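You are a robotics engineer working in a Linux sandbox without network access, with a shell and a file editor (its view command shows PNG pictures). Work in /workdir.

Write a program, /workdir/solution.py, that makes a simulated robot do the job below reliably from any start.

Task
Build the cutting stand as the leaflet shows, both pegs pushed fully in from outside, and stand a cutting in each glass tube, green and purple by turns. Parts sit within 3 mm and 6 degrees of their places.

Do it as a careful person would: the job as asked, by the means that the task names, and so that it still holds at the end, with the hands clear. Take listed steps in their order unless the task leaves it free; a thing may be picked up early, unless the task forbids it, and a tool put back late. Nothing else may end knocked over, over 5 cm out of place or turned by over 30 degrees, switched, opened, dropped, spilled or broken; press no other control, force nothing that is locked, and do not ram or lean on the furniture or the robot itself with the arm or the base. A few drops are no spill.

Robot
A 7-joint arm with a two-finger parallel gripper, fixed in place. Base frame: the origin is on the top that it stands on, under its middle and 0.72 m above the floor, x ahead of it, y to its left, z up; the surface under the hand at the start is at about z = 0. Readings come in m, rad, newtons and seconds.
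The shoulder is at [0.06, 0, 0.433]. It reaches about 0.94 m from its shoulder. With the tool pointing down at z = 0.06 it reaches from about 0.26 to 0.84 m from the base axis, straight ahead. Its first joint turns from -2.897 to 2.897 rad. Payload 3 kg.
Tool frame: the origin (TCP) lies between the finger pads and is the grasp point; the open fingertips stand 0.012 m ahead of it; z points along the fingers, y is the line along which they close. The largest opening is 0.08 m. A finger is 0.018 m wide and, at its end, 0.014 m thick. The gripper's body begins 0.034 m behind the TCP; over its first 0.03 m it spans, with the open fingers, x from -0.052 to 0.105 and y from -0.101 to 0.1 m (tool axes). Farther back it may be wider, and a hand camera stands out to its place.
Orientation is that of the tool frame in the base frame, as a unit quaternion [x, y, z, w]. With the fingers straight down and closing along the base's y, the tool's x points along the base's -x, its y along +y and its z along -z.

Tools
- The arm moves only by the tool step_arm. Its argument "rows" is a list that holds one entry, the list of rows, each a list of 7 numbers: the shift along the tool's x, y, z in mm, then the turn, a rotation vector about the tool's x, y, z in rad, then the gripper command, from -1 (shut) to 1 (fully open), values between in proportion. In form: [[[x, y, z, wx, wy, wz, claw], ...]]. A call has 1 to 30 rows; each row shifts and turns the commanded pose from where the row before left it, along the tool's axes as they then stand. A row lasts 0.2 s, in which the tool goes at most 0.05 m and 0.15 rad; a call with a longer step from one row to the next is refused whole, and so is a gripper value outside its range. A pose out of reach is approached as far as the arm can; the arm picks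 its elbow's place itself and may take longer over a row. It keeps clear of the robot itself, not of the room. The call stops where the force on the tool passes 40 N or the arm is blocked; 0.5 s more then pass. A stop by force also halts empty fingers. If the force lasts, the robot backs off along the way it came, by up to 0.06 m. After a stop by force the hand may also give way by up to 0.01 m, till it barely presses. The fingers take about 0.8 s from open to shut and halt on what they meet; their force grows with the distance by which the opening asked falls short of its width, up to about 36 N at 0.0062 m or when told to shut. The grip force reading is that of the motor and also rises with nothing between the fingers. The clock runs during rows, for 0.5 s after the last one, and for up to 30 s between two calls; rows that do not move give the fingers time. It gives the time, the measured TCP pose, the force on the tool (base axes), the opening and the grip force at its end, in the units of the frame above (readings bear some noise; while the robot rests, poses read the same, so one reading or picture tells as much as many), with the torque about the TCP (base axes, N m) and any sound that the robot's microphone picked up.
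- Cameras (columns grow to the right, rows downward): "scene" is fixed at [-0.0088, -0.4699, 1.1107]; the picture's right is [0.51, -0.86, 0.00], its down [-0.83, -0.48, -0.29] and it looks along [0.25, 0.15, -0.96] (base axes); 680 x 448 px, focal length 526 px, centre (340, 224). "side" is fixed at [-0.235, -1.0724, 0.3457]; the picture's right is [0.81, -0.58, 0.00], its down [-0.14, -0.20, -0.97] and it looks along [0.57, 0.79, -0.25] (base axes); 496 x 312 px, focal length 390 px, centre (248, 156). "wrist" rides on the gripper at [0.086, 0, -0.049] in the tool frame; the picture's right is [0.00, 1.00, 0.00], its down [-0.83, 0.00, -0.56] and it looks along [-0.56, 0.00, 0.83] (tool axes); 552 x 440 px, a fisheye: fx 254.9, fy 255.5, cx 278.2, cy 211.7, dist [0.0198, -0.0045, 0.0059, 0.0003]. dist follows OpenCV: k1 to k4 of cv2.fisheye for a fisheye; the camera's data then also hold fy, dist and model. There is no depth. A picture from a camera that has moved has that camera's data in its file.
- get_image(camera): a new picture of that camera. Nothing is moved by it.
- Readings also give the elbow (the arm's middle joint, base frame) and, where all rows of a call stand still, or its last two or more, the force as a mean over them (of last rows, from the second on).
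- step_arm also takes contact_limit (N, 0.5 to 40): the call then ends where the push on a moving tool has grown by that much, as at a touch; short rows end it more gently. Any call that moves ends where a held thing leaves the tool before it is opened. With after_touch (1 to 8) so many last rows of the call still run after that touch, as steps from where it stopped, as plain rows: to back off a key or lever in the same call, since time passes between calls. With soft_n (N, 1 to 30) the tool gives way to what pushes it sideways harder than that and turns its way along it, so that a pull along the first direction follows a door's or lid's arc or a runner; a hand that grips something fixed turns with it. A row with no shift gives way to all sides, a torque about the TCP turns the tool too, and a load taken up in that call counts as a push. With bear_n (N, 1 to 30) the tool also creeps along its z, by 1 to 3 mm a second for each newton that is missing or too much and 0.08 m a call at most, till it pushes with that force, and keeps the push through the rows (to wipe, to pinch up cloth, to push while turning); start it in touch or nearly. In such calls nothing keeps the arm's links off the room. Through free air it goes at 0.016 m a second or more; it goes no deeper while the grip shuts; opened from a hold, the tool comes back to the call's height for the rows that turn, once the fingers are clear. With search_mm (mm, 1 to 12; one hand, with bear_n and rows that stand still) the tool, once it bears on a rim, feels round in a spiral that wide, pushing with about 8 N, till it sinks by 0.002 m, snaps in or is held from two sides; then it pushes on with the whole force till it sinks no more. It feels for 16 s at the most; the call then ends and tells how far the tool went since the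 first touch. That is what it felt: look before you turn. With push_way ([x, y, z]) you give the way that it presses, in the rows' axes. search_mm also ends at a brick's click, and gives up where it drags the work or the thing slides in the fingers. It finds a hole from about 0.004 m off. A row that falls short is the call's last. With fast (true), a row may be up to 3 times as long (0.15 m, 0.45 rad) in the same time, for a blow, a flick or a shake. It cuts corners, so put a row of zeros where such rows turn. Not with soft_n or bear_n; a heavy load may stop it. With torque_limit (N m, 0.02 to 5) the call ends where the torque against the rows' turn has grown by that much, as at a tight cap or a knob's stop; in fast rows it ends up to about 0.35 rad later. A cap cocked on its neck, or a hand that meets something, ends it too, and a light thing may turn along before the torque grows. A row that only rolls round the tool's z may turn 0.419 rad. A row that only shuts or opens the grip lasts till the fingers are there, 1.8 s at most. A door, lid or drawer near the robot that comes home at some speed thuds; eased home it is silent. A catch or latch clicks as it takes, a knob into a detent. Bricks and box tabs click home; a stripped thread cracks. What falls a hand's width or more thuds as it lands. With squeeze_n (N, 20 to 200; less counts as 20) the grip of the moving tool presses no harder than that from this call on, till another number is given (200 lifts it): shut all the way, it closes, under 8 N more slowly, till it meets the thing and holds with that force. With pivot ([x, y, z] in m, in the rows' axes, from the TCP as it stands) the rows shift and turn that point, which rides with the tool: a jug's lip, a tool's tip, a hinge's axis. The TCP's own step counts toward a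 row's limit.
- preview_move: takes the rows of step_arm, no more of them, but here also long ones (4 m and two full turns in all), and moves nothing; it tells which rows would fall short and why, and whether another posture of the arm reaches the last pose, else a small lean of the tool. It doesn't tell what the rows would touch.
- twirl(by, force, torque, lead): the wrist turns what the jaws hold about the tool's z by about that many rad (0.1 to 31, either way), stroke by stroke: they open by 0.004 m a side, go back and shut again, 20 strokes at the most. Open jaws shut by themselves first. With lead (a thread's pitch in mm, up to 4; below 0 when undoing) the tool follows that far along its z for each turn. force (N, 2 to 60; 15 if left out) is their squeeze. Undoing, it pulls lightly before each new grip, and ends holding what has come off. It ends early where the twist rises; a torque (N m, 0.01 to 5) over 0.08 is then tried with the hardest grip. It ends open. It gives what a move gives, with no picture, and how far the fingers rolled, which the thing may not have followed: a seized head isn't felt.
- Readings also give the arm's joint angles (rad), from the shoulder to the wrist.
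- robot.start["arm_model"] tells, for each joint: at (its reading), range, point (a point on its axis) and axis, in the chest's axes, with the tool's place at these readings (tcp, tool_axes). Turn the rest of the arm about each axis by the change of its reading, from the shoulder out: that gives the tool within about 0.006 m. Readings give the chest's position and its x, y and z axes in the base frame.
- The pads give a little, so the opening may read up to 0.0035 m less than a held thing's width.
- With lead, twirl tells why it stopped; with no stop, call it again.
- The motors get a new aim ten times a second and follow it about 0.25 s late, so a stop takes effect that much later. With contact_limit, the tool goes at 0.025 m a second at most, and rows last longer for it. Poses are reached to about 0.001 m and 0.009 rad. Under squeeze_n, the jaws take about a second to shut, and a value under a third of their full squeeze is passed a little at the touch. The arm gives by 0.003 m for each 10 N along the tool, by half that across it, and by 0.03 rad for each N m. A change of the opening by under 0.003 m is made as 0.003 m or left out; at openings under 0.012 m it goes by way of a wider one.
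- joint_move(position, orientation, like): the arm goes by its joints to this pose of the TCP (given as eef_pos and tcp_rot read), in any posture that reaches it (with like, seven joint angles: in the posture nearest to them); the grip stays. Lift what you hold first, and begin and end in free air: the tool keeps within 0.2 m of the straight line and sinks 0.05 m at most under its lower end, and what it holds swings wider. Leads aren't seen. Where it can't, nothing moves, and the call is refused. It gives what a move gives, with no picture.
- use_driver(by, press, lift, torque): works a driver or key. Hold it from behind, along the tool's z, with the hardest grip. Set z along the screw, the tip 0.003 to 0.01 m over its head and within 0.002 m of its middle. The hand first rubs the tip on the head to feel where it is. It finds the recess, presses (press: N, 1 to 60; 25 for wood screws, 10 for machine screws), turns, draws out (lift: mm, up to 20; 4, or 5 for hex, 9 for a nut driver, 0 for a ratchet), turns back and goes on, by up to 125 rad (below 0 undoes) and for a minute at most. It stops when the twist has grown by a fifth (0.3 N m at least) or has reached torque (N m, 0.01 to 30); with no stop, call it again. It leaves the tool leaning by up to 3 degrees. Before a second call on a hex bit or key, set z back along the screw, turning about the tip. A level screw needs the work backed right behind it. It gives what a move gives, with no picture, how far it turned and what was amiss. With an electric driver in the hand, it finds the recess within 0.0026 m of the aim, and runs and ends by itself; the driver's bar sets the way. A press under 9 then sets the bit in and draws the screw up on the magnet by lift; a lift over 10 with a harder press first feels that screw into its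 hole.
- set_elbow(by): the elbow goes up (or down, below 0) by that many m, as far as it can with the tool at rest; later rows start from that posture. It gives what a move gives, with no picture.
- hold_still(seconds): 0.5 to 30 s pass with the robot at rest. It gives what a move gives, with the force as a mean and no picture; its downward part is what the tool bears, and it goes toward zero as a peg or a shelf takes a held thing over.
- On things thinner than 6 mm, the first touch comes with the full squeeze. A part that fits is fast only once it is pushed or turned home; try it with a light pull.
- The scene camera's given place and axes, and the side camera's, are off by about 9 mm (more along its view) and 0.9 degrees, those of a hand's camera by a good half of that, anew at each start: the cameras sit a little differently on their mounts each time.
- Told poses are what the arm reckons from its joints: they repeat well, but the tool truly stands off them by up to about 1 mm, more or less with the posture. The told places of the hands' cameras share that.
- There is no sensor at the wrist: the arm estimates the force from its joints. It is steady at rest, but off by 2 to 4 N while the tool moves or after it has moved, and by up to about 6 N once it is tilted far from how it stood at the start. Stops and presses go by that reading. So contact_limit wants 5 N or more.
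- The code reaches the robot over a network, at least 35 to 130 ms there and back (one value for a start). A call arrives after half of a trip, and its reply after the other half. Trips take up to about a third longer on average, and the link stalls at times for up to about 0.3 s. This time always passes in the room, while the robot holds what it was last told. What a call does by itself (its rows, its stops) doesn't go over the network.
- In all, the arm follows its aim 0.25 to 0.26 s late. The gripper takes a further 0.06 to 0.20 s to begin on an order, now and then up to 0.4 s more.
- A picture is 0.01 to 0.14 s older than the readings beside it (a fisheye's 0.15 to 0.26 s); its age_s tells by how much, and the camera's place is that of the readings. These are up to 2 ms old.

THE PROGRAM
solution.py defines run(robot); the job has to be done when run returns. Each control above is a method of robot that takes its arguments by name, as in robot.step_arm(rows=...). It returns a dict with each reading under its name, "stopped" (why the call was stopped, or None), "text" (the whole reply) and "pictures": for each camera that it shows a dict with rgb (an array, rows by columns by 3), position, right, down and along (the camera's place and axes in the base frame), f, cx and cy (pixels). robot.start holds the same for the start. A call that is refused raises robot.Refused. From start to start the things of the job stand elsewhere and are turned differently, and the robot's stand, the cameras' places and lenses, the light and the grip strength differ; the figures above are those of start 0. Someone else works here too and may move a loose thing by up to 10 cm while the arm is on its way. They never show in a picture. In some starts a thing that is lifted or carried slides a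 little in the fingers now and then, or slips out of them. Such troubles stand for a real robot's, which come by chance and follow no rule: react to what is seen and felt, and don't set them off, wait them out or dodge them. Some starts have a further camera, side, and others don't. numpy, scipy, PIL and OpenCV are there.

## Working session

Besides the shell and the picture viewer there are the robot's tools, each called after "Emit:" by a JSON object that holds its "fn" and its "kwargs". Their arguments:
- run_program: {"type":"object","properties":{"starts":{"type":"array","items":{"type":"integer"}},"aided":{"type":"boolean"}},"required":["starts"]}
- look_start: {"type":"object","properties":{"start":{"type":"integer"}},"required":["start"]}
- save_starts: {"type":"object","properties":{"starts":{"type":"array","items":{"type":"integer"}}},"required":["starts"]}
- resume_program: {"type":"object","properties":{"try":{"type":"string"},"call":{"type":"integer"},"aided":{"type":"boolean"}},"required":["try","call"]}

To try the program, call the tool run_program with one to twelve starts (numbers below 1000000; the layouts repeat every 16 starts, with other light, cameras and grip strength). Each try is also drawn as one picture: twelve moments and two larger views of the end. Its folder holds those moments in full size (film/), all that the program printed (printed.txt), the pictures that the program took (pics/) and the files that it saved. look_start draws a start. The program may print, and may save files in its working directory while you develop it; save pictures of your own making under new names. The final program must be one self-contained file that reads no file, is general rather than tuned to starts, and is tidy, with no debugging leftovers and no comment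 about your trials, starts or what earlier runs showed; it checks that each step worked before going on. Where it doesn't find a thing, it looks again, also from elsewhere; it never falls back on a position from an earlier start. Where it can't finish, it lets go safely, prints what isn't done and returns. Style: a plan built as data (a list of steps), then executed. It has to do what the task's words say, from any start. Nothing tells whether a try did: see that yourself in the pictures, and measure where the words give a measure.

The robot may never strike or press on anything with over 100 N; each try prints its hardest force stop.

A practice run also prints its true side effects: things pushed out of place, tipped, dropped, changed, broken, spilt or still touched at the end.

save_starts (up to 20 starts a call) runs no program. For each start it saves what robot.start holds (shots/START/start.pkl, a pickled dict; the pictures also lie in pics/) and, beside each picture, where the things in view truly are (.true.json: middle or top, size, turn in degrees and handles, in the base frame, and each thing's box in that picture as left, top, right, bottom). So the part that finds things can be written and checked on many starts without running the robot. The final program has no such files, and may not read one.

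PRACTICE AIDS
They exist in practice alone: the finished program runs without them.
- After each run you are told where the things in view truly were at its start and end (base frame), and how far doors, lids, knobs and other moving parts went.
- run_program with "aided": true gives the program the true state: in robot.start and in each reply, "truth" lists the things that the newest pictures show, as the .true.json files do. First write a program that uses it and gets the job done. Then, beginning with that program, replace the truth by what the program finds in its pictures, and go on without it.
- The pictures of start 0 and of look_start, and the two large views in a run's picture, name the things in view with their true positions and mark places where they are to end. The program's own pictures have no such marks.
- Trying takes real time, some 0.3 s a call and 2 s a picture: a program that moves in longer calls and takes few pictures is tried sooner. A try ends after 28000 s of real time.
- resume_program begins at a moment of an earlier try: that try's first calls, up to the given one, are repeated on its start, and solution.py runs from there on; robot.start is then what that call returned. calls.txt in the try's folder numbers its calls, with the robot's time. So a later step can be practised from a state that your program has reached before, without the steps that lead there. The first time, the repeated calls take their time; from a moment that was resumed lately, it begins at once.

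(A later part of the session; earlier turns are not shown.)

```bash
cd /workdir && cat src/20* src/25*
```

```text
# ---------------------------------------------------------------- pictures

CAMERA = pose([0.086, 0, -0.0489]) @ pose(turn=-34.22 * DEG * EY) @ pose(turn=90 * DEG * EZ)


class Mount:
    """How a camera truly sits, as against what is told of it."""

    def __init__(self):
        self.T = np.eye(4)


class View:
    """One picture, with its camera's pose and lens, and the pose and opening of the hand when it was taken."""

    def __init__(self, picture, mount, tool, opening):
        self.rgb = np.asarray(picture["rgb"])[..., :3].astype(np.float32)
        self.told = frame(picture["position"], picture["along"], np.asarray(picture["right"], float))
        self.mount, self.tool = mount, tool
        self.focal = np.array([picture["f"], picture.get("fy", picture["f"])], float)
        self.centre = np.array([picture["cx"], picture["cy"]], float)
        self.dist = picture["dist"] if picture.get("model") == "fisheye" else None
        self.size = np.array(self.rgb.shape[1::-1])
        on_hand = gap(self.told, tool @ CAMERA)[0] < 0.02
        self.hand = Body("hand", hand_shape(opening, camera=not on_hand))
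        if on_hand:
            self.tool = tool.copy()
            self.tool[:3, :3] = self.told[:3, :3] @ CAMERA[:3, :3].T
            self.told = self.tool @ CAMERA

    def imagined(self, tool):
        """The hand camera's view from another pose of the tool, without a picture."""
        view = copy.copy(self)
        view.tool, view.told = tool, tool @ CAMERA
        return view

    @property
    def T(self):
        return self.told @ self.mount.T

    @property
    def eye(self):
        return self.T[:3, 3]

    def _bend(self, angle):
        return np.polyval(list(self.dist[::-1]) + [1], np.minimum(angle, 1.3) ** 2)

    def project(self, points):
        T = self.T
        c = (points - T[:3, 3]) @ T[:3, :3]
        if self.dist is None:
            return self.centre + self.focal * c[..., :2] / np.maximum(c[..., 2:], 1e-6)
        off = np.maximum(np.hypot(c[..., :1], c[..., 1:2]), 1e-9)
        angle = np.arctan2(off, c[..., 2:])
        return self.centre + self.focal * c[..., :2] * (angle * self._bend(angle) / off)

    def rays(self, pixels):
        """Directions in the base frame."""
        p = (np.asarray(pixels, float) - self.centre) / self.focal
        if self.dist is None:
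            return unit(np.concatenate([p, np.ones_like(p[..., :1])], -1)) @ self.T[:3, :3].T
        off = np.maximum(np.linalg.norm(p, axis=-1, keepdims=True), 1e-9)
        angle = off
        for _ in range(6):
            angle = off / self._bend(angle)
        return np.concatenate([p * np.sin(angle) / off, np.cos(angle)], -1) @ self.T[:3, :3].T

    def on_level(self, pixels, height):
        rays = self.rays(pixels)
        return self.eye + rays * ((height - self.eye[2]) / np.minimum(rays[..., 2:], -1e-3))

    def inside(self, pixels, border=4):
        ok = ((pixels > border) & (pixels < self.size - 1 - border)).all(-1)
        if self.dist is not None:
            ok &= np.linalg.norm(pixels - self.centre, axis=-1) < self.size[0] / 2 - 6 - border
        return ok

    def shows(self, points, bodies):
        """Which points are in the picture and not behind the hand or one of these bodies."""
        seen = self.inside(self.project(points))
        for body in [self.hand] + [b for b in bodies if b.shape.opaque]:
            if seen.any():
                back = inv(body.at(self.tool))
                seen[seen] = ~body.shape.hides(carry(back, self.eye), carry(back, points[seen]))
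        return seen

    def edges(self, body, bodies):
        """The pieces of a body's edges that should show among these bodies, in the base frame."""
        T = body.at(self.tool)
        points, outward = body.shape.edges(carry(inv(T), self.eye))
        probes = carry(T, points[:, ::2] + 0.4 * MM * outward[:, None])
        points = carry(T, points)[self.shows(probes.reshape(-1, 3), bodies).reshape(-1, 3).all(1)]
        pixels = self.project(points[:, ::2])
        overgrown = sample(foliage(self), pixels).max(1, initial=0) > 0.6
        return points[(np.linalg.norm(pixels[:, 2] - pixels[:, 0], axis=-1) > 1.2) & ~overgrown]


def sample(image, pixels):
    flat = pixels.reshape(-1, 2).astype(np.float32)
    padded = np.resize(flat, (len(flat) // 1024 + 1, 1024, 2))
    values = cv2.remap(image, padded, None, cv2.INTER_LINEAR, borderMode=cv2.BORDER_REPLICATE)
    return values.reshape((-1,) + image.shape[2:])[:len(flat)].reshape(pixels.shape[:-1] + image.shape[2:])


def edge_map(rgb, blur):
    """Edges as doubled-angle vectors of a length up to one, whichever side is the brighter."""
    smooth = cv2.GaussianBlur(rgb, (0, 0), 0.7)
    gx, gy = (cv2.Sobel(smooth, cv2.CV_32F, dx, 1 - dx, scale=1 / 8) for dx in (1, 0))
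    xx, yy, xy = (gx * gx).sum(-1), (gy * gy).sum(-1), (gx * gy).sum(-1)
    faint = 1.5 + 0.035 * cv2.GaussianBlur(smooth.mean(-1), (0, 0), 3)
    power = np.maximum(xx + yy, 0.8 * cv2.dilate(xx + yy, np.ones((3, 3), np.uint8)))
    return cv2.GaussianBlur(np.dstack([xx - yy, 2 * xy]) / (power + faint ** 2)[..., None], (0, 0), blur)


def doubled(tangent):
    """The doubled-angle vector of the normal to this direction."""
    t = unit(tangent)
    return np.stack([t[..., 1] ** 2 - t[..., 0] ** 2, -2 * t[..., 0] * t[..., 1]], -1)


def thinned(items, most):
    return items[np.linspace(0, len(items) - 1, min(most, len(items))).astype(int)]


def sweep(body, changes, views, bodies):
    """How well a body and its riders match the edges in the views after each of these small changes of its pose."""
    total, count = np.zeros(len(changes)), 0
    for view in views:
        pieces = thinned(np.concatenate([view.edges(b, bodies) for b in bodies if body in b.chain()]), 120)
        if not len(pieces):
            continue
        ends, T = view.project(pieces[:, [0, -1]]), body.at(view.tool)
        moves = T @ changes @ inv(T)
        pixels = view.project(pieces[:, 2] @ moves[:, :3, :3].transpose(0, 2, 1) + moves[:, None, :3, 3])
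        match = (sample(edge_map(view.rgb, 1.5), pixels) * doubled(ends[:, 1] - ends[:, 0])).sum(-1)
        total += (match * view.inside(pixels)).sum(1)
        count += len(pieces)
    return total / max(count, 1)


def scan(members, rests, centre, reach, yaws, views, cell, count=4):
    """The likeliest poses of a group of bodies, the first of which carries the rest, anywhere near a centre.

    rests are the ways in which it may lie, each tried at these yaws and at every cell within reach.
    """
    root, kept = members[0], members[0].T
    middle = np.array([centre[0], centre[1], 0.0])
    size, pad = int(reach / cell), int(0.27 / cell) if len(members) > 1 else int(1.3 * root.shape.radius() / cell) + 2
    across = np.arange(-size - pad, size + pad + 1) * cell
    ground = middle + np.stack(np.broadcast_arrays(across[None, :], across[:, None], 0.0), -1)

    @functools.lru_cache(None)
    def field(view, level):
        pixels = view.project(ground + level * 2 * cell * EZ)
        return cv2.split(edge_map(sample(view.rgb, pixels), 0.7) * view.inside(pixels, 6)[..., None])

    @functools.lru_cache(None)
    def outline(view, rest, sector):
        root.put(pose(middle, sector * 30 * DEG * EZ) @ rests[rest])
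        pieces = np.concatenate([view.edges(member, members) for member in members])
        return carry(inv(root.at()), thinned(pieces, 130)[:, ::2])

    found = []
    for rest, yaw in itertools.product(range(len(rests)), yaws):
        T, total, used = pose(middle, yaw * EZ) @ rests[rest], np.zeros((2 * size + 1,) * 2, np.float32), 0
        for view in views:
            pieces = carry(T, outline(view, rest, round(yaw / (30 * DEG))))
            levels = np.round(pieces[:, 1, 2] / (2 * cell))
            sight = pieces - view.eye
            flat = view.eye + sight * ((levels[:, None] * 2 * cell - view.eye[2]) / sight[..., 2])[..., None]
            corners = np.round((flat[:, 1, :2] - middle[:2]) / cell).astype(int).clip(-pad, pad) + pad
            for level, (x, y), normal in zip(levels, corners, doubled(flat[:, 2, :2] - flat[:, 0, :2])):
                for plane, share in zip(field(view, int(level)), normal):
                    cv2.scaleAdd(plane[y:y + 2 * size + 1, x:x + 2 * size + 1], share, total, total)
            used += len(pieces)
        for _ in range(count):
            _, best, _, (x, y) = cv2.minMaxLoc(total)
            found.append((best / (used + 10), moved(T, [(x - size) * cell, (y - size) * cell, 0])))
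            cv2.circle(total, (x, y), int(0.015 / cell), -1.0, -1)
    root.T, best = kept, []
    for score, T in sorted(found, key=lambda entry: -entry[0]):
        if len(best) < count and all(gap(T, other)[0] > 0.012 or gap(T, other)[1] > 0.5 for _, other in best):
            best.append((score, T))
    return best


def find_edges(view, points, reach):
    """Looks across each piece of edge; gives its normal, and the offsets and strengths of the best steps."""
    pixels = view.project(points)
    normal = unit(np.gradient(pixels, axis=1))[..., ::-1] * [-1, 1]
    offsets = np.arange(-reach - 1.5, reach + 1.6, 0.5)
    profile = sample(view.rgb, pixels[:, :, None] + offsets[:, None] * normal[:, :, None]).mean(1)
    profile = (profile[:, :-2] + 2 * profile[:, 1:-1] + profile[:, 2:]) / 4
    slope = np.linalg.norm(profile[:, 2:] - profile[:, :-2], axis=-1)
    slope /= 1.5 + 0.035 * profile.mean((1, 2))[:, None]
    left, middle, right = slope[:, :-2], slope[:, 1:-1], slope[:, 2:]
    peak = np.where((middle > left) & (middle >= right), middle, 0)
    where = offsets[3:-3] + 0.25 * (left - right) / np.minimum(left - 2 * middle + right, -1e-6)
    best = np.argsort(-peak, 1)[:, :3]
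    peak, where = np.take_along_axis(peak, best, 1), np.take_along_axis(where, best, 1)
    strength = peak ** 2 / (1 + peak ** 2) * np.sqrt(peak / np.maximum(peak[:, :1], 1e-6))
    return normal[:, 2], np.where(peak > 0, where, 0), strength


def crowded(view, points):
    """Pieces that lie so close beside another that the two blur into one."""
    pixels = view.project(points[:, ::2])
    along, length = unit(pixels[:, 2] - pixels[:, 0]), np.linalg.norm(pixels[:, 2] - pixels[:, 0], axis=-1)
    apart = pixels[None, :, 1] - pixels[:, None, 1]
    across = np.abs(apart[..., 0] * along[:, None, 1] - apart[..., 1] * along[:, None, 0])
    beside = np.abs((apart * along[:, None]).sum(-1)) < 0.7 * length[:, None]
    return (beside & (np.abs(along @ along.T) > 0.9) & (across > 0.6) & (across < 2.8)).any(1)


def spread(shift, turn):
    """Six numbers from shifts in mm and turns in degrees, each one number or three."""
    return np.concatenate([np.broadcast_to(shift, 3) * MM, np.broadcast_to(turn, 3) * DEG])


Match = collections.namedtuple("Match", "share count")


def fit(views, free, bodies, reach=(6, 3, 2)):
    """Moves bodies, with those that ride on them, till their edges lie on the edges in the views.

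    free lists (body or mount, expected T, spread), the spread as six numbers in its own axes. Gives for each body
    that was moved the share of its pieces of edge that were found, and how many of them should show.
    """
    things = [thing for thing, _, _ in free]
    shown = [body for body in bodies if any(link in things for link in body.chain())]
    stiffness = np.concatenate([wide ** -2.0 for _, _, wide in free])
    found = {body: Match(0.0, 0) for body in shown}
    for width in reach:
        rows = []
        for view, (owner, body) in itertools.product(views, enumerate(shown)):
            points = view.edges(body, bodies)
            if not len(points):
                continue
            normal, where, strength = find_edges(view, points, width)
            middle = points[:, 2]
            pull = ((view.project(middle[:, None] + 1e-5 * np.eye(3)) - view.project(middle)[:, None])
                    * normal[:, None]).sum(-1) / 1e-5
            J = np.zeros((len(points), len(things), 6))
            for index, thing in enumerate(things):
                if thing is view.mount or thing in body.chain():
                    T, sign = (view.T, -1) if thing is view.mount else (thing.at(view.tool), 1)
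                    own = sign * pull @ T[:3, :3]
                    J[:, index] = np.hstack([own, np.cross(carry(inv(T), middle), own)])
            trust = np.where(crowded(view, points), 0.15, 1.0)
            rows.append((J.reshape(len(points), -1), where, strength, trust, np.full(len(points), owner)))
        if not rows:
            break
        J, offsets, strengths, trust, owners = (np.concatenate(column) for column in zip(*rows))
        astray = np.concatenate([twist(inv(expected) @ thing.T) for thing, expected, _ in free])
        change = np.zeros(len(stiffness))
        for scale in np.geomspace(max(width / 2, 0.6), max(width / 6, 0.5), 6):
            vote = strengths / (1 + ((offsets - (J @ change)[:, None]) / scale) ** 2) ** 2
            weight = trust * vote.max(1) / max(scale, 0.7) ** 2
            aim = np.take_along_axis(offsets, vote.argmax(1)[:, None], 1)[:, 0]
            change = np.linalg.solve((J.T * weight) @ J + np.diag(stiffness), J.T @ (weight * aim) - stiffness * astray)
        for thing, (shift, turn) in zip(things, change.reshape(-1, 2, 3)):
            thing.T = thing.T @ pose(shift, turn)
        hit = (strengths * (np.abs(offsets - (J @ change)[:, None]) < 1.0)).max(1)
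        for owner, body in enumerate(shown):
            mine = trust * (owners == owner)
            found[body] = Match(float(mine @ hit / max(mine.sum(), 1)), int(mine.sum()))
    return found


def pooled(found):
    count = sum(match.count for match in found.values())
    return Match(sum(match.share * match.count for match in found.values()) / max(count, 1), count)


def mixes(shifts, turns):
    """Every mix of shifts (mm) along the three axes and turns (degrees) about them, the small ones first."""
    x = np.array(list(itertools.product(*map(np.atleast_1d, shifts + turns))), float)
    x = x[np.argsort(((x / np.maximum(np.abs(x).max(0), 1e-9)) ** 2).sum(1), kind="stable")]
    return pose(x[:, :3] * MM, x[:, 3:] * DEG)


def track(body, expected, wide, jumps, views, bodies, riders=(), doubt=0.1):
    """Measures a body that is either near its expected pose or has made one of these jumps from there.

    riders are further entries for fit; a jump has to match better by doubt. Gives the match, and whether it has jumped.
    """
    things = [body] + [thing for thing, _, _ in riders]
    before = [thing.T for thing in things]
    jump = jumps[np.argmax(sweep(body, jumps, views, bodies) * np.linspace(1, 0.85, len(jumps)))]
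    trials = []
    for change, least, handicap in ((np.eye(4), 0, 0), (jump, spread(0.6, 0.35), doubt)):
        for thing, T in zip(things, [before[0] @ change] + before[1:]):
            thing.T = T
        match = pooled(fit(views, [(body, expected @ change, np.maximum(wide, least)), *riders], bodies, (4, 3, 2, 2)))
        trials.append((match.share * match.count / (match.count + 3) - handicap, match, [thing.T for thing in things]))
    jumped = trials[1][0] > trials[0][0]
    _, match, poses = trials[int(jumped)]
    for thing, T in zip(things, poses):
        thing.T = T
    return match, jumped


# ---------------------------------------------------------------- cuttings in pictures

LEAVES = np.array([(0, 8, 134), (0, 14, 137), (0, 20, 139), (0, 26, 139), (0, 30, 139), (5, 14, 137), (-5, 14, 137),
                   (3, 22, 139), (-3, 22, 139), (6, -2, 146), (11, -3.5, 149), (0, 6, 153), (0, 0, 142), (0, 0, 150)]) * MM
LEAVES = np.concatenate([LEAVES, LEAVES * [-1, -1, 1]])
SPINE = np.outer(np.arange(1.5, 128, 4), EZ) * MM
BARE = np.array([(0, 0, -7), (0, 0, -4), (0, 0, -1.5), (0, 0, 166)]) * MM     # just past its two ends
HALO = Shape().solid([-6, -6, -4], [6, 6, 130]).solid([-15, -37, 125], [15, 37, 147]).solid([-19, -16, 140], [19, 16, 163])
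PRINTED_PLANTS = Shape().solid([25, -1, 22], [178, 1, 70])
MIDDLE = pose(STEM_LENGTH / 2 * MM * EZ)
OTHER = {"green": "purple", "purple": "green"}


def broad(image, size):
    """The image without its bright features narrower than this."""
    return cv2.morphologyEx(image, cv2.MORPH_OPEN, cv2.getStructuringElement(cv2.MORPH_ELLIPSE, (size | 1, size | 1)))


@functools.lru_cache(32)
def tint(view, colour):
    """How green or how purple each pixel is, from 0 to 1."""
    red, green, blue = cv2.split(cv2.GaussianBlur(view.rgb, (0, 0), 0.6) + 8)
    sign, most = (1, 0.12) if colour == "green" else (-1, 0.05)
    lead = sign * (3 * green - 1.5 * (red + blue)) / (red + green + blue)
    return np.clip((lead - broad(cv2.medianBlur(lead, 5), 15).clip(-0.06, most) - 0.07) / 0.2, 0, 1)


@functools.lru_cache(16)
def foliage(view):
    """How much each pixel is covered by a plant, from 0 to 1."""
    return cv2.dilate(np.maximum(tint(view, "green"), tint(view, "purple")), np.ones((3, 3), np.uint8))


def tinted(view, colour, points, bodies):
    """Which points show in this colour, and which show at all: plants of the other colour hide them too."""
    pixels = view.project(points)
    hit = sample(cv2.dilate(tint(view, colour), np.ones((3, 3), np.uint8)), pixels) > 0.4
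    shown = view.shows(points, bodies) & (hit | (sample(tint(view, OTHER[colour]), pixels) < 0.3))
    return hit & shown, shown


def likeness(cutting, changes, views):
    """How much the views show of a cutting after each of these changes of its pose, summed over its points."""
    total = np.zeros(len(changes))
    for view in views:
        poses, image = cutting.at(view.tool) @ changes, tint(view, cutting.colour)
        spine, leaves, bare = (points @ poses[:, :3, :3].transpose(0, 2, 1) + poses[:, None, :3, 3]
                               for points in (SPINE, LEAVES, BARE))
        side = STEM_RADIUS * MM * unit(np.cross(poses[:, None, :3, 2], spine - view.eye))
        marks = [(leaves, 0.8), (bare, -0.7)] + [(spine + k * side, weight) for k, weight in
                                                 ((-2.1, -0.25), (-0.45, 0.5), (0.45, 0.5), (2.1, -0.25))]
        for points, weight in marks:
            pixels = view.project(points)
            total += weight * (sample(image, pixels) * view.inside(pixels, 0)).sum(1)
    return total


def twirls(shifts):
    """Changes of a cutting's pose: each roll about its stem, with each of these shifts along it, in mm."""
    return mixes([0, 0, list(shifts)], [0, 0, steps(80, 20)])


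def cutting_match(cutting, views, bodies):
    points = np.concatenate([SPINE, LEAVES[::2]])
    hits, shown = np.sum([tinted(v, cutting.colour, carry(cutting.at(v.tool), points), bodies) for v in views], (0, 2))
    return Match(hits / max(shown, 1), int(shown))


def fit_cutting(cutting, views, bodies, wide, about=MIDDLE):
    """Moves a cutting to where the views show it; wide tells how far off it may be, in the axes of about."""
    draw = np.random.default_rng(0)
    mean, scatter = np.zeros(6), np.diag(wide)
    for _ in range(14):
        tries = mean + draw.normal(size=(140, 6)) @ scatter.T
        changes = about @ pose(tries[:, :3], tries[:, 3:]) @ inv(about)
        best = tries[np.argsort(0.15 * ((tries / wide) ** 2).sum(1) - likeness(cutting, changes, views))[:20]]
        scatter = np.linalg.cholesky(0.7 * (best - mean).T @ (best - mean) / len(best) + 0.3 * scatter @ scatter.T)
        mean = best.mean(0)
    cutting.T = cutting.T @ about @ pose(mean[:3], mean[3:]) @ inv(about)
    return cutting_match(cutting, views, bodies)


def stem_shows(cutting, views, bodies, least):
    """Whether a cutting's stem shows in its colour in each view where it should, and in so many at least."""
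    hits, shown = np.array([np.sum(tinted(v, cutting.colour, carry(cutting.at(v.tool), SPINE), bodies), 1) for v in views]).T
    return (shown >= 8).sum() >= least and (hits >= 0.65 * shown)[shown >= 8].all()


def stem_points(colour, views, bodies, centre, reach):
    """Points within reach of a centre where the views agree on a thin thing of this colour, and which views do."""
    points, stems = [], []
    page = inv(next(body for body in bodies if body.name == "leaflet").T)
    for view in views:
        distance, image = np.linalg.norm(centre - view.eye), tint(view, colour)
        thin = image - broad(image, int(3 + 3 * STEM_RADIUS * MM * view.focal[0] / max(distance - 0.08, 0.06)))
        pixels = np.argwhere(thin > 0.2)[:, ::-1]
        printed = PRINTED_PLANTS.hides(carry(page, view.eye), carry(page, view.eye + 2 * view.rays(pixels)))
        thin[tuple(pixels[printed].T[::-1])] = 0
        stems.append(cv2.dilate(thin, np.ones((2, 2), np.uint8)))
        pixels = np.argwhere(thin > 0.45)[:, ::-1]
        pixels = thinned(pixels[view.inside(pixels)], 2500)
        along = np.arange(max(distance - reach, 0.05), distance + reach, 0.003)
        cloud = (view.eye + view.rays(pixels)[:, None] * along[:, None]).reshape(-1, 3)
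        points.append(cloud[(np.abs(cloud[:, 2] - 0.09) < 0.092) & (np.linalg.norm(cloud - centre, axis=1) < reach)])
    points = np.unique(np.round(np.concatenate(points) / 0.002), axis=0) * 0.002
    hits = np.array([sample(thin, view.project(points)) > 0.35 for view, thin in zip(views, stems)])
    points, hits = points[hits.sum(0) >= 2], hits[:, hits.sum(0) >= 2]
    coloured, shown = np.stack([tinted(view, colour, points, bodies) for view in views], 1)
    likely = ((hits & shown).sum(0) >= 2) & (coloured.sum(0) >= 0.74 * shown.sum(0))
    return points[likely], (hits & shown)[:, likely].T


def stem_through(points, votes):
    """A pose whose z axis runs along the best straight row among the points, with its origin in the row's middle."""
    a, b = points[np.random.default_rng(len(points)).choice(len(points), (2, 6000), p=votes ** 3 / sum(votes ** 3))]
    apart = np.abs(np.linalg.norm(b - a, axis=1) - 0.085) < 0.055
    points, votes = thinned(points, 3000), thinned(votes, 3000)
    most, best = 24, None
    for start, end in zip(a[apart][:700], b[apart]):
        offsets = points - (start + end) / 2
        along = offsets @ unit(end - start)
        near = ((offsets ** 2).sum(1) - along ** 2 < 0.0025 ** 2) & (np.abs(along) < 0.1)
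        filled = np.zeros(41)
        np.maximum.at(filled, np.round(along[near] / 0.005).astype(int) + 20, votes[near])
        if filled.sum() > most:
            most, best = filled.sum(), points[near]
    if best is None:
        return None
    axes = np.linalg.svd(best - best.mean(0), full_matrices=False)[2]
    return frame(best.mean(0) + axes[0] * np.percentile((best - best.mean(0)) @ axes[0], [0, 100]).mean(), axes[0], axes[1])


def find_cuttings(colour, views, bodies, centre, reach, likely=()):
    """The cuttings of a colour that the views show near a centre; likely are poses to try first."""
    (points, hits), found, likely = stem_points(colour, views, bodies, centre, reach), [], list(likely)
    slides = np.concatenate([pose(turn=flip * np.pi * EX) @ inv(MIDDLE) @ twirls(range(-52, 53, 4)) for flip in (0, 1)])
    for _ in range(len(likely) + 8):
        if likely:
            line, ways = likely.pop(0), [twirls([0])]
        else:
            line = stem_through(points, hits.sum(1)) if len(points) > 10 else None
            ways = [slides, twirls(range(-16, 17, 2))]
            if line is None:
                break
        cutting = Body(f"{colour} cutting", cutting_shape(), line, kind="cutting", colour=colour)
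        for changes in ways:
            cutting.T = cutting.T @ changes[likeness(cutting, changes, views).argmax()]
            match = fit_cutting(cutting, views, bodies, spread([1.2, 1.2, 2], [1.5, 1.5, 10]))
        own = np.linalg.norm(carry(inv(cutting.T), points)[:, :2], axis=1) < 0.003
        distinct = own.sum() > 20 or len(ways) == 1 and stem_shows(cutting, views, bodies, 3)
        if match.share > 0.78 and match.count > 20 * len(views) and distinct:
            found.append(cutting)
            back = inv(cutting.T)
            for index, view in enumerate(views):
                hits[:, index] &= ~HALO.hides(carry(back, view.eye), carry(back, 3 * points - 2 * view.eye))
        left = (hits.sum(1) >= 2) & (np.linalg.norm(carry(inv(line), points)[:, :2], axis=1) > 0.004)
        points, hits = points[left], hits[left]
    return found
```

```bash
cd /workdir && cat src/30* src/40*
```

```text
# ---------------------------------------------------------------- the arm's geometry

SHOULDER = np.array([0.06, 0.0, 0.433])
UPPER_ARM, FOREARM = np.array([0.0825, 0, 0.316]), np.array([-0.0825, 0, 0.384])
WRIST_OFFSET, HAND_LENGTH = 0.088, 0.207
Q_LOW = np.array([-2.862, -1.727, -2.862, 0.105, -2.862, -0.575, -3.647])
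Q_HIGH = np.array([2.862, 1.727, 2.862, 3.036, 2.862, 3.124, 2.076])
# Balls that cover the links: link, place in its axes, radius (mm).
BALLS = np.array([
    [0, 0, 0, -170, 62], [0, 0, -25, -100, 66], [0, 0, -62, -30, 66], [0, 0, -66, 0, 64],
    [1, 0, 66, 0, 64], [1, 0, 62, 30, 66], [1, 0, 25, 100, 66], [1, 0, 0, 160, 62],
    [2, -82, 0, -100, 62], [2, -50, 25, -55, 64], [2, 0, 56, 0, 58],
    [3, 0, -56, 0, 58], [3, -50, -25, 55, 64], [3, -82, 0, 100, 62],
    [4, 0, 0, -235, 60], [4, 0, 42, -185, 54], [4, 0, 76, -135, 40], [4, 0, 84, -85, 40], [4, 0, 76, -40, 46],
    [4, 0, 70, 0, 54],
    [5, 0, 5, 0, 56], [5, -44, 0, -5, 58], [5, -88, 0, -10, 54], [5, -88, 0, 40, 50]])
BALL_LINK, BALL_AT, BALL_RADIUS = BALLS[:, 0], BALLS[:, 1:4] * MM, BALLS[:, 4] * MM


def about(axis, angle):
    """Rotation matrices about one of the three axes."""
    R = np.zeros(np.shape(angle) + (3, 3))
    i, j = (axis + 1) % 3, (axis + 2) % 3
    R[..., axis, axis] = 1
    R[..., i, i] = R[..., j, j] = np.cos(angle)
    R[..., j, i], R[..., i, j] = np.sin(angle), -np.sin(angle)
    return R


def wrap(angle, middle=0.0):
    return (angle - middle + np.pi) % (2 * np.pi) - np.pi + middle


def forward(q):
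    """The tool's pose and the middles of the balls, for a stack of postures."""
    turns = [about(2, q[..., 0])]
    for joint in range(1, 7):
        turns.append(turns[-1] @ about(1 if joint % 2 else 2, q[..., joint]))
    elbow = SHOULDER + turns[2] @ UPPER_ARM
    wrist = elbow + turns[3] @ FOREARM
    tool = pose(wrist - WRIST_OFFSET * turns[5][..., 0] + HAND_LENGTH * turns[6][..., 2])
    tool[..., :3, :3] = turns[6]
    origins = [SHOULDER, SHOULDER, elbow, elbow, wrist, wrist]
    return tool, np.stack([origins[link] + turns[link] @ at for link, at in zip(BALL_LINK, BALL_AT)], -2)


def postures(T, last=np.linspace(Q_LOW[6] + 0.02, Q_HIGH[6] - 0.02, 100)):
    """The postures that reach a pose of the tool, at these angles of the last joint."""
    R6 = T[:3, :3] @ about(2, -last)
    span = T[:3, 3] - HAND_LENGTH * T[:3, 2] + WRIST_OFFSET * R6[..., 0] - SHOULDER
    a, b = np.linalg.norm(UPPER_ARM), np.linalg.norm(FOREARM)
    straight = np.arctan2(UPPER_ARM[0], UPPER_ARM[2]) - np.arctan2(FOREARM[0], FOREARM[2])
    found = []
    with np.errstate(invalid="ignore"):
        q4 = straight + np.arccos(((span ** 2).sum(-1) - a * a - b * b) / (2 * a * b))
        span4 = UPPER_ARM @ about(1, q4) + FOREARM
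        span6 = np.einsum("nji,nj->ni", R6, span)
        swing = np.arccos(span4[:, 2] / np.hypot(span6[:, 0], span6[:, 2]))
        for side in (1, -1):
            q6 = wrap(np.arctan2(-span6[:, 0], span6[:, 2]) + side * swing, 1.27)
            span5 = np.einsum("nij,nj->ni", about(1, q6), span6)
            q5 = wrap(np.arctan2(span4[:, 1], span4[:, 0]) - np.arctan2(span5[:, 1], span5[:, 0]))
            R3 = R6 @ about(1, -q6) @ about(2, -q5) @ about(1, -q4)
            for lean in (1, -1):
                q1 = np.arctan2(lean * R3[:, 1, 2], lean * R3[:, 0, 2])
                q3 = np.arctan2(lean * R3[:, 2, 1], -lean * R3[:, 2, 0])
                found.append(np.stack([q1, lean * np.arccos(R3[:, 2, 2].clip(-1, 1)), q3, q4, q5, q6, last], -1))
        q = np.concatenate(found)
        return q[((q > Q_LOW) & (q < Q_HIGH)).all(-1)]


def strain(q):
    """How awkward postures are: near a joint's limit, stretched out, or twisted away from elbow-up."""
    spare = np.minimum(q - Q_LOW, Q_HIGH - q)
    spare[..., 3] = np.minimum(3 * (Q_HIGH[3] - q[..., 3]), q[..., 3] - 0.6)
    return (8 * (np.maximum(0.4 - spare, 0) ** 2).sum(-1) + 0.25 * q[..., 2] ** 2 + 0.12 * q[..., 4] ** 2
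            + 0.4 * np.maximum(np.abs(q[..., 0]) - 2.0, 0))


def follow(q, poses):
    """The posture q and those that follow it along these poses; None where the arm can't go on smoothly."""
    path = [q]
    for T in poses:
        options = postures(T, q[6] + np.linspace(-0.5, 0.5, 41))
        jump = np.linalg.norm(options - q, axis=-1)
        if not len(options) or jump.min() > 0.9:
            return None
        q = options[np.argmin(jump + 0.3 * strain(options))]
        path.append(q)


def spare_reach(poses):
    """By how much poses are within reach, by a quick test that passes all that the arm can reach, and some more."""
    span = poses[..., :3, 3] - HAND_LENGTH * poses[..., :3, 2] - SHOULDER
    along = (span * poses[..., :3, 2]).sum(-1)
    across = np.sqrt(np.maximum((span ** 2).sum(-1) - along ** 2, 0))
    return np.minimum(0.718 - np.hypot(along, across - WRIST_OFFSET), np.hypot(along, across + WRIST_OFFSET) - 0.22)


def line_up(corners, shift=0.012, turn=0.1):
    """Poses close together along the straight ways from each of these poses to the next."""
    poses = [corners[0][None]]
    for A, B in zip(corners, corners[1:]):
        distance, angle = gap(A, B)
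        count = int(np.ceil(max(distance / shift, angle / turn, 1e-6)))
        poses.append(blend(A, B, np.arange(1, count + 1) / count))
    return np.concatenate(poses)


# ---------------------------------------------------------------- free room

FAR = 0.03      # gaps are measured up to this
ARM_MARGIN, SWING_MARGIN = 0.012, 0.025
LEAST_GAP = {"mounting": 3.0, "leaflet": 4.0, "counter": 8.0, "cutting": -9.0}     # mm; leaves may be brushed


def placed(poses, shape):
    """Middles, axes and half sizes of a shape's blocks at each of these poses."""
    blocks = np.array(shape.blocks)
    middle = np.einsum("kij,mj->kmi", poses[:, :3, :3], blocks[:, :3]) + poses[:, None, :3, 3]
    return (middle.reshape(-1, 3), np.repeat(poses[:, :3, :3], len(blocks), 0), np.tile(blocks[:, 3:], (len(poses), 1)))


def block_gaps(a, b):
    """At least how far blocks are apart, pair by pair, by their separating axes."""
    (middle_a, axes_a, half_a), (middle_b, axes_b, half_b) = a, b
    R = axes_a.transpose(0, 2, 1) @ axes_b
    t = np.einsum("nki,nk->ni", axes_a, middle_b - middle_a)
    size, i, j = np.abs(R), [1, 2, 0], [2, 0, 1]
    faces_a = np.abs(t) - half_a - np.einsum("nij,nj->ni", size, half_b)
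    faces_b = np.abs(np.einsum("nij,ni->nj", R, t)) - half_b - np.einsum("nij,ni->nj", size, half_a)
    crossed = (np.abs(t[:, j, None] * R[:, i] - t[:, i, None] * R[:, j])
               - half_a[:, i, None] * size[:, j] - half_a[:, j, None] * size[:, i]
               - half_b[:, None, i] * size[:, :, j] - half_b[:, None, j] * size[:, :, i])
    sine = np.sqrt(np.maximum(1 - R ** 2, 1e-9))
    crossed = np.where(sine > 0.05, crossed / sine, -1).reshape(-1, 9)
    return np.hstack([faces_a, faces_b, crossed]).max(1)


def ball_gaps(middles, radii, blocks):
    """Gaps between balls (..., balls, 3) and blocks, as (..., balls, blocks)."""
    centre, axes, half = blocks
    off = np.abs(np.einsum("...nk,nki->...ni", middles[..., None, :] - centre, axes)) - half
    return np.linalg.norm(np.maximum(off, 0), axis=-1) - radii[:, None]


class Room:
    """The blocks of these bodies, to be kept clear of."""

    def __init__(self, bodies):
        parts = [placed(body.at()[None], body.shape) for body in bodies]
        self.blocks = tuple(np.concatenate(column) for column in zip(*parts))
        self.extent = np.einsum("nij,nj->ni", np.abs(self.blocks[1]), self.blocks[2])
        self.least = np.array([LEAST_GAP.get(body.kind, 0.7) * MM for body in bodies for _ in body.shape.blocks])

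    def gaps(self, poses, shape, far=FAR):
        """For a shape at each of these poses, the gap to each block of the room, up to far."""
        middle, axes, half = placed(poses, shape)
        extent = np.einsum("nij,nj->ni", np.abs(axes), half) + far
        near = np.ones((len(middle), len(self.extent)), bool)
        for axis in range(3):
            near &= np.abs(middle[:, axis, None] - self.blocks[0][:, axis]) < extent[:, axis, None] + self.extent[:, axis]
        mine, theirs = np.nonzero(near)
        gaps = np.full(near.shape, far)
        gaps[mine, theirs] = block_gaps((middle[mine], axes[mine], half[mine]), [c[theirs] for c in self.blocks])
        return gaps.reshape(len(poses), -1, len(self.extent)).min(1).clip(None, far)

    def tightness(self, poses, shape, exempt=None):
        """A cost for each pose that grows as the shape comes near to blocks, and is infinite where it's too near.

        exempt gives for each block a gap that is accepted as it is.
        """
        chunks = np.array_split(poses, len(poses) // 800 + 1)
        gaps = np.concatenate([self.gaps(chunk, shape, 0.016) for chunk in chunks if len(chunk)] or [self.least[None][:0]])
        if exempt is not None:
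            gaps[gaps >= exempt] = FAR
        cost = np.where(self.least < 0, 0.25 * (1 - gaps / 0.004).clip(0) ** 2, (1 - (gaps - self.least) / 0.007).clip(0) ** 2)
        return np.where((gaps < self.least).any(1), np.inf, cost.sum(1))

    def gap(self, poses, shape):
        return self.gaps(poses, shape).min(1)

    def arm_gap(self, q, loads):
        """For a stack of postures, the least gap round the arm's links: to the room, to each other and to the loads.

        loads lists the shapes that go with the tool, each with its pose in the tool's axes.
        """
        tool, balls = forward(q)
        column, inner, outer, wrist = BALL_LINK <= 1, BALL_LINK <= 2, BALL_LINK >= 2, BALL_LINK >= 4
        apart = np.linalg.norm(balls[:, column, None] - balls[:, None, wrist], axis=-1)
        least = (apart - BALL_RADIUS[column, None] - BALL_RADIUS[wrist]).min((1, 2)) + 0.01
        tall = self.blocks[0][:, 2] + self.extent[:, 2] > balls[:, outer, 2].min() - BALL_RADIUS.max() - FAR
        gaps = ball_gaps(balls[:, outer], BALL_RADIUS[outer], [c[tall] for c in self.blocks])
        least = np.minimum(least, gaps.min((1, 2), initial=FAR))
        for shape, T in loads:
            back = inv(tool @ T)
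            local = np.einsum("kij,knj->kni", back[:, :3, :3], balls[:, inner]) + back[:, None, :3, 3]
            least = np.minimum(least, ball_gaps(local, BALL_RADIUS[inner], placed(np.eye(4)[None], shape)).min((1, 2)))
        return least

    def load_gap(self, tools, loads):
        return np.min([self.gap(tools @ T, shape) for shape, T in loads], 0)

    def posture_path(self, corners, loads, near=None):
        """The easiest postures along these poses of the tool that keep clear, with their cost; or (inf, None)."""
        options = postures(corners[0])
        cost = strain(options) + (0 if near is None else 0.12 * np.abs(options - near).sum(-1))
        options, cost = options[np.argsort(cost)], np.sort(cost)
        poses = line_up(corners, 0.05, 0.3)[1:]
        for _ in range(6):
            if not len(options):
                break
            if self.arm_gap(options[:1], loads)[0] > ARM_MARGIN:
                path = follow(options[0], poses)
                if path is not None and self.arm_gap(path, loads).min() > ARM_MARGIN:
                    return cost[0] - strain(path[0]) + strain(path).max(), path
            other = np.abs(options - options[0]).max(-1) > 0.5
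            options, cost = options[other], cost[other]
        return np.inf, None

    def swing_clear(self, a, b, loads):
        """Whether the arm can go straight by its joints from one posture to another."""
        q = np.linspace(a, b, int(np.abs(b - a).max() / 0.035) + 3)
        tools = forward(q)[0]
        places = tools[:, :3, 3]
        share = np.clip((places - places[0]) @ unit(places[-1] - places[0]), 0, np.linalg.norm(places[-1] - places[0]))
        stray = np.linalg.norm(places - places[0] - share[:, None] * unit(places[-1] - places[0]), axis=-1)
        if stray.max() > 0.17 or places[:, 2].min() < places[[0, -1], 2].min() - 0.035:
            return False
        gaps = np.minimum(self.load_gap(tools, loads), self.arm_gap(q, loads))
        gone = np.abs(q - a).max(-1)
        leeway = np.minimum(gaps[0] + 0.05 * gone, gaps[-1] + 0.05 * gone[::-1]) - 0.002
        return bool((gaps >= np.minimum(SWING_MARGIN, leeway)).all())

    def exits(self, q, loads):
        """Postures in freer air, near and far, that the tool reaches from this one on a straight line."""
        tool, found = forward(q)[0], []
        ways = [EZ, -tool[:3, 2]] + [unit(up * EZ + heading(turn * DEG)) for up in (2, 0.6) for turn in range(0, 360, 45)]
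        lines = pose(np.arange(27)[:, None] * 0.01 * np.array(ways)[:, None]) @ tool
        gaps = self.load_gap(lines.reshape(-1, 4, 4), loads).reshape(len(ways), -1)
        for length in (6, 15, 26):
            least = gaps[:, :length + 1].min(1)
            cost = np.array(ways) @ -EZ - 150 * gaps[:, length] - 60 * least
            for index in np.argsort(cost):
                path = follow(q, lines[index, length % 5 + 5:length + 1:5]) if least[index] > min(gaps[0, 0] - MM, 0.005) else None
                if path is not None and self.arm_gap(path[1:], loads).min() > ARM_MARGIN:
                    found.append(path[-1])
                    break
        return found

    def route(self, start, goal, loads, barred):
        """The shortest way from one posture to another that has none of the barred legs; None if there is none.

        Each leg is a posture, and whether it takes a careful straight move of the tool, as in a tight spot.
        """
        def allowed(a, b):
            return all(np.abs(np.array([a, b]) - leg).max() > 0.1 for leg in barred)

        if allowed(start, goal) and self.swing_clear(start, goal, loads):
            return [(goal, False)]
        first, last = self.exits(start, loads), self.exits(goal, loads)
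        hubs = [np.array([np.arctan2(*(forward(q)[0][:3, 3] - SHOULDER)[1::-1]).clip(-2.6, 2.6), -0.2, 0, 2.15, 0, 1.19, q[6]])
                for q in (start, goal)]
        nodes = [start] + first + hubs + [(a + b) / 2 for a in first[-2:] for b in last[-2:]] + last + [goal]
        queue, reached = [(0.0, 0, 0, False, [])], set()
        while queue:
            length, i, j, straight, legs = heapq.heappop(queue)
            if j in reached or j and not (allowed(nodes[i], nodes[j]) and (straight or self.swing_clear(nodes[i], nodes[j], loads))):
                continue
            reached.add(j)
            if j == len(nodes) - 1:
                return [(nodes[k], straight) for k, straight in legs]
            for k in set(range(len(nodes))) - reached:
                tight = j == 0 and k <= len(first) or k == len(nodes) - 1 and j >= k - len(last)
                for straight in {False, tight}:
                    cost = np.abs(nodes[k] - nodes[j]).max() * (1 + 4 * straight) + 0.5 + 2 * straight
                    heapq.heappush(queue, (length + cost, j, k, straight, legs + [(k, straight)]))
        return None


# ---------------------------------------------------------------- driving the arm

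WIDEST = 0.08
ROW_TIME = 0.2


class Arm:
    """The robot's controls, in terms of poses in the base frame."""

    def __init__(self, robot):
        self.robot = robot
        self.mishaps = (Trouble, robot.Refused, ValueError, LookupError)       # what may end a step early
        self.hand = Body("hand", None)
        self.mounts = collections.defaultdict(Mount)
        self._note(robot.start)
        self.aim = self.T       # the commanded pose, from which the next rows go on
        self.opening = min(self.width, WIDEST)
        self.first = {name: self._view(name, picture) for name, picture in robot.start["pictures"].items()}
        self.at_rest = True

    @property
    def T(self):
        return self.hand.T

    def _note(self, reply):
        self.hand.T = pose(reply["eef_pos"])
        self.hand.T[:3, :3] = Rotation.from_quat(reply["tcp_rot"]).as_matrix()
        self.q, self.stopped = np.array(reply["joint angles"], float), reply.get("stopped")
        self.width, self.squeeze = reply["width"], reply["grasp_force"]
        self.force = np.array(reply["force"], float)  # dev
        self.hand.shape = hand_shape(round(self.width, 3))
        self.at_rest = False

    def _view(self, camera, picture):
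        return View(picture, self.mounts[camera], self.T, round(self.width, 3))

    def _send(self, moves, **options):
        claw = float(np.clip(2 * self.opening / WIDEST - 1, -1, 1))
        rows = [[float(v) for v in move * [1e3, 1e3, 1e3, 1, 1, 1]] + [claw] for move in moves]
        self._note(self.robot.step_arm(rows=[rows], **options))

    def _arrived(self, aim):
        """Notes the commanded pose, unless the tool has stayed far from it."""
        distance, angle = gap(self.T, aim)
        near = distance < 0.005 and angle < 0.04
        self.aim = aim if near else self.T
        return near

    def glide(self, corners, speed=0.06, touch=None, rest=False, **options):
        """Goes straight from pose to pose; touch (N) ends it at a contact. Tells whether it got there."""
        way = [self.aim] + list(corners)
        poses = line_up(way, speed * ROW_TIME, 0.06)
        moves = [twist(move) for move in inv(poses[:-1]) @ poses[1:]] + [np.zeros(6)] * (2 if rest else 0)
        if touch:
            options["contact_limit"] = touch
        for some in np.array_split(np.array(moves), -(-len(moves) // 30)):
            self._send(some, **options)
            if self.stopped:
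                poses = line_up(way, 0.0003, 0.003)
                self._arrived(poses[np.argmin(((poses - self.T)[:, :3] ** 2 @ [0.01, 0.01, 0.01, 1]).sum(1))])
                return False
        self.at_rest = rest
        return self._arrived(way[-1])

    def land(self, T, tip, axis, tolerances):
        """Goes to T, and comes at it anew along an axis till a tip is as near to its place as the tolerances ask.

        tip is in the tool's axes; each tolerance is a direction, divided by the miss that is allowed along it.
        """
        way = [T]
        for _ in range(8):
            self.aim = blend(self.aim, self.T, 0.4)
            if not self.glide(way, touch=10, rest=True):
                return False
            note("      land", (carry(self.T, tip) - carry(T, tip)) @ tolerances.T)  # dev
            if np.linalg.norm(tolerances @ (carry(self.T, tip) - carry(T, tip))) < 1:
                break
            way = [moved(T, 0.002 * axis), T]
        return True

    def feel(self, way):
        """Presses the held thing along a way and feels round for a hole, till it sinks no more."""
        self._send(np.zeros((2, 6)), bear_n=8, search_mm=4, push_way=(way @ self.T[:3, :3]).tolist())
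        self.aim = self.T

    def jaws(self, opening, squeeze=None):
        self.opening = min(opening, WIDEST)
        self._send(np.zeros((3, 6)), **({"squeeze_n": squeeze} if squeeze else {}))
        self.at_rest = True

    def swing(self, q):
        """Goes by its joints to this posture, in halves if the robot won't do it at once. Tells whether it got there."""
        T = forward(q)[0]
        try:
            self._note(self.robot.joint_move(position=T[:3, 3].tolist(), like=q.tolist(),
                                             orientation=Rotation.from_matrix(T[:3, :3]).as_quat().tolist()))
        except self.robot.Refused:
            return np.abs(q - self.q).max() > 0.6 and self.swing((self.q + q) / 2) and self.swing(q)
        self._arrived(T)
        return not self.stopped

    def look(self, camera="wrist"):
        if not self.at_rest:
            self._send(np.zeros((1, 6)))
            self.at_rest = True
        view = self._view(camera, self.robot.get_image(camera=camera)["pictures"][camera])
        self.hand.T = view.tool
        return view
```

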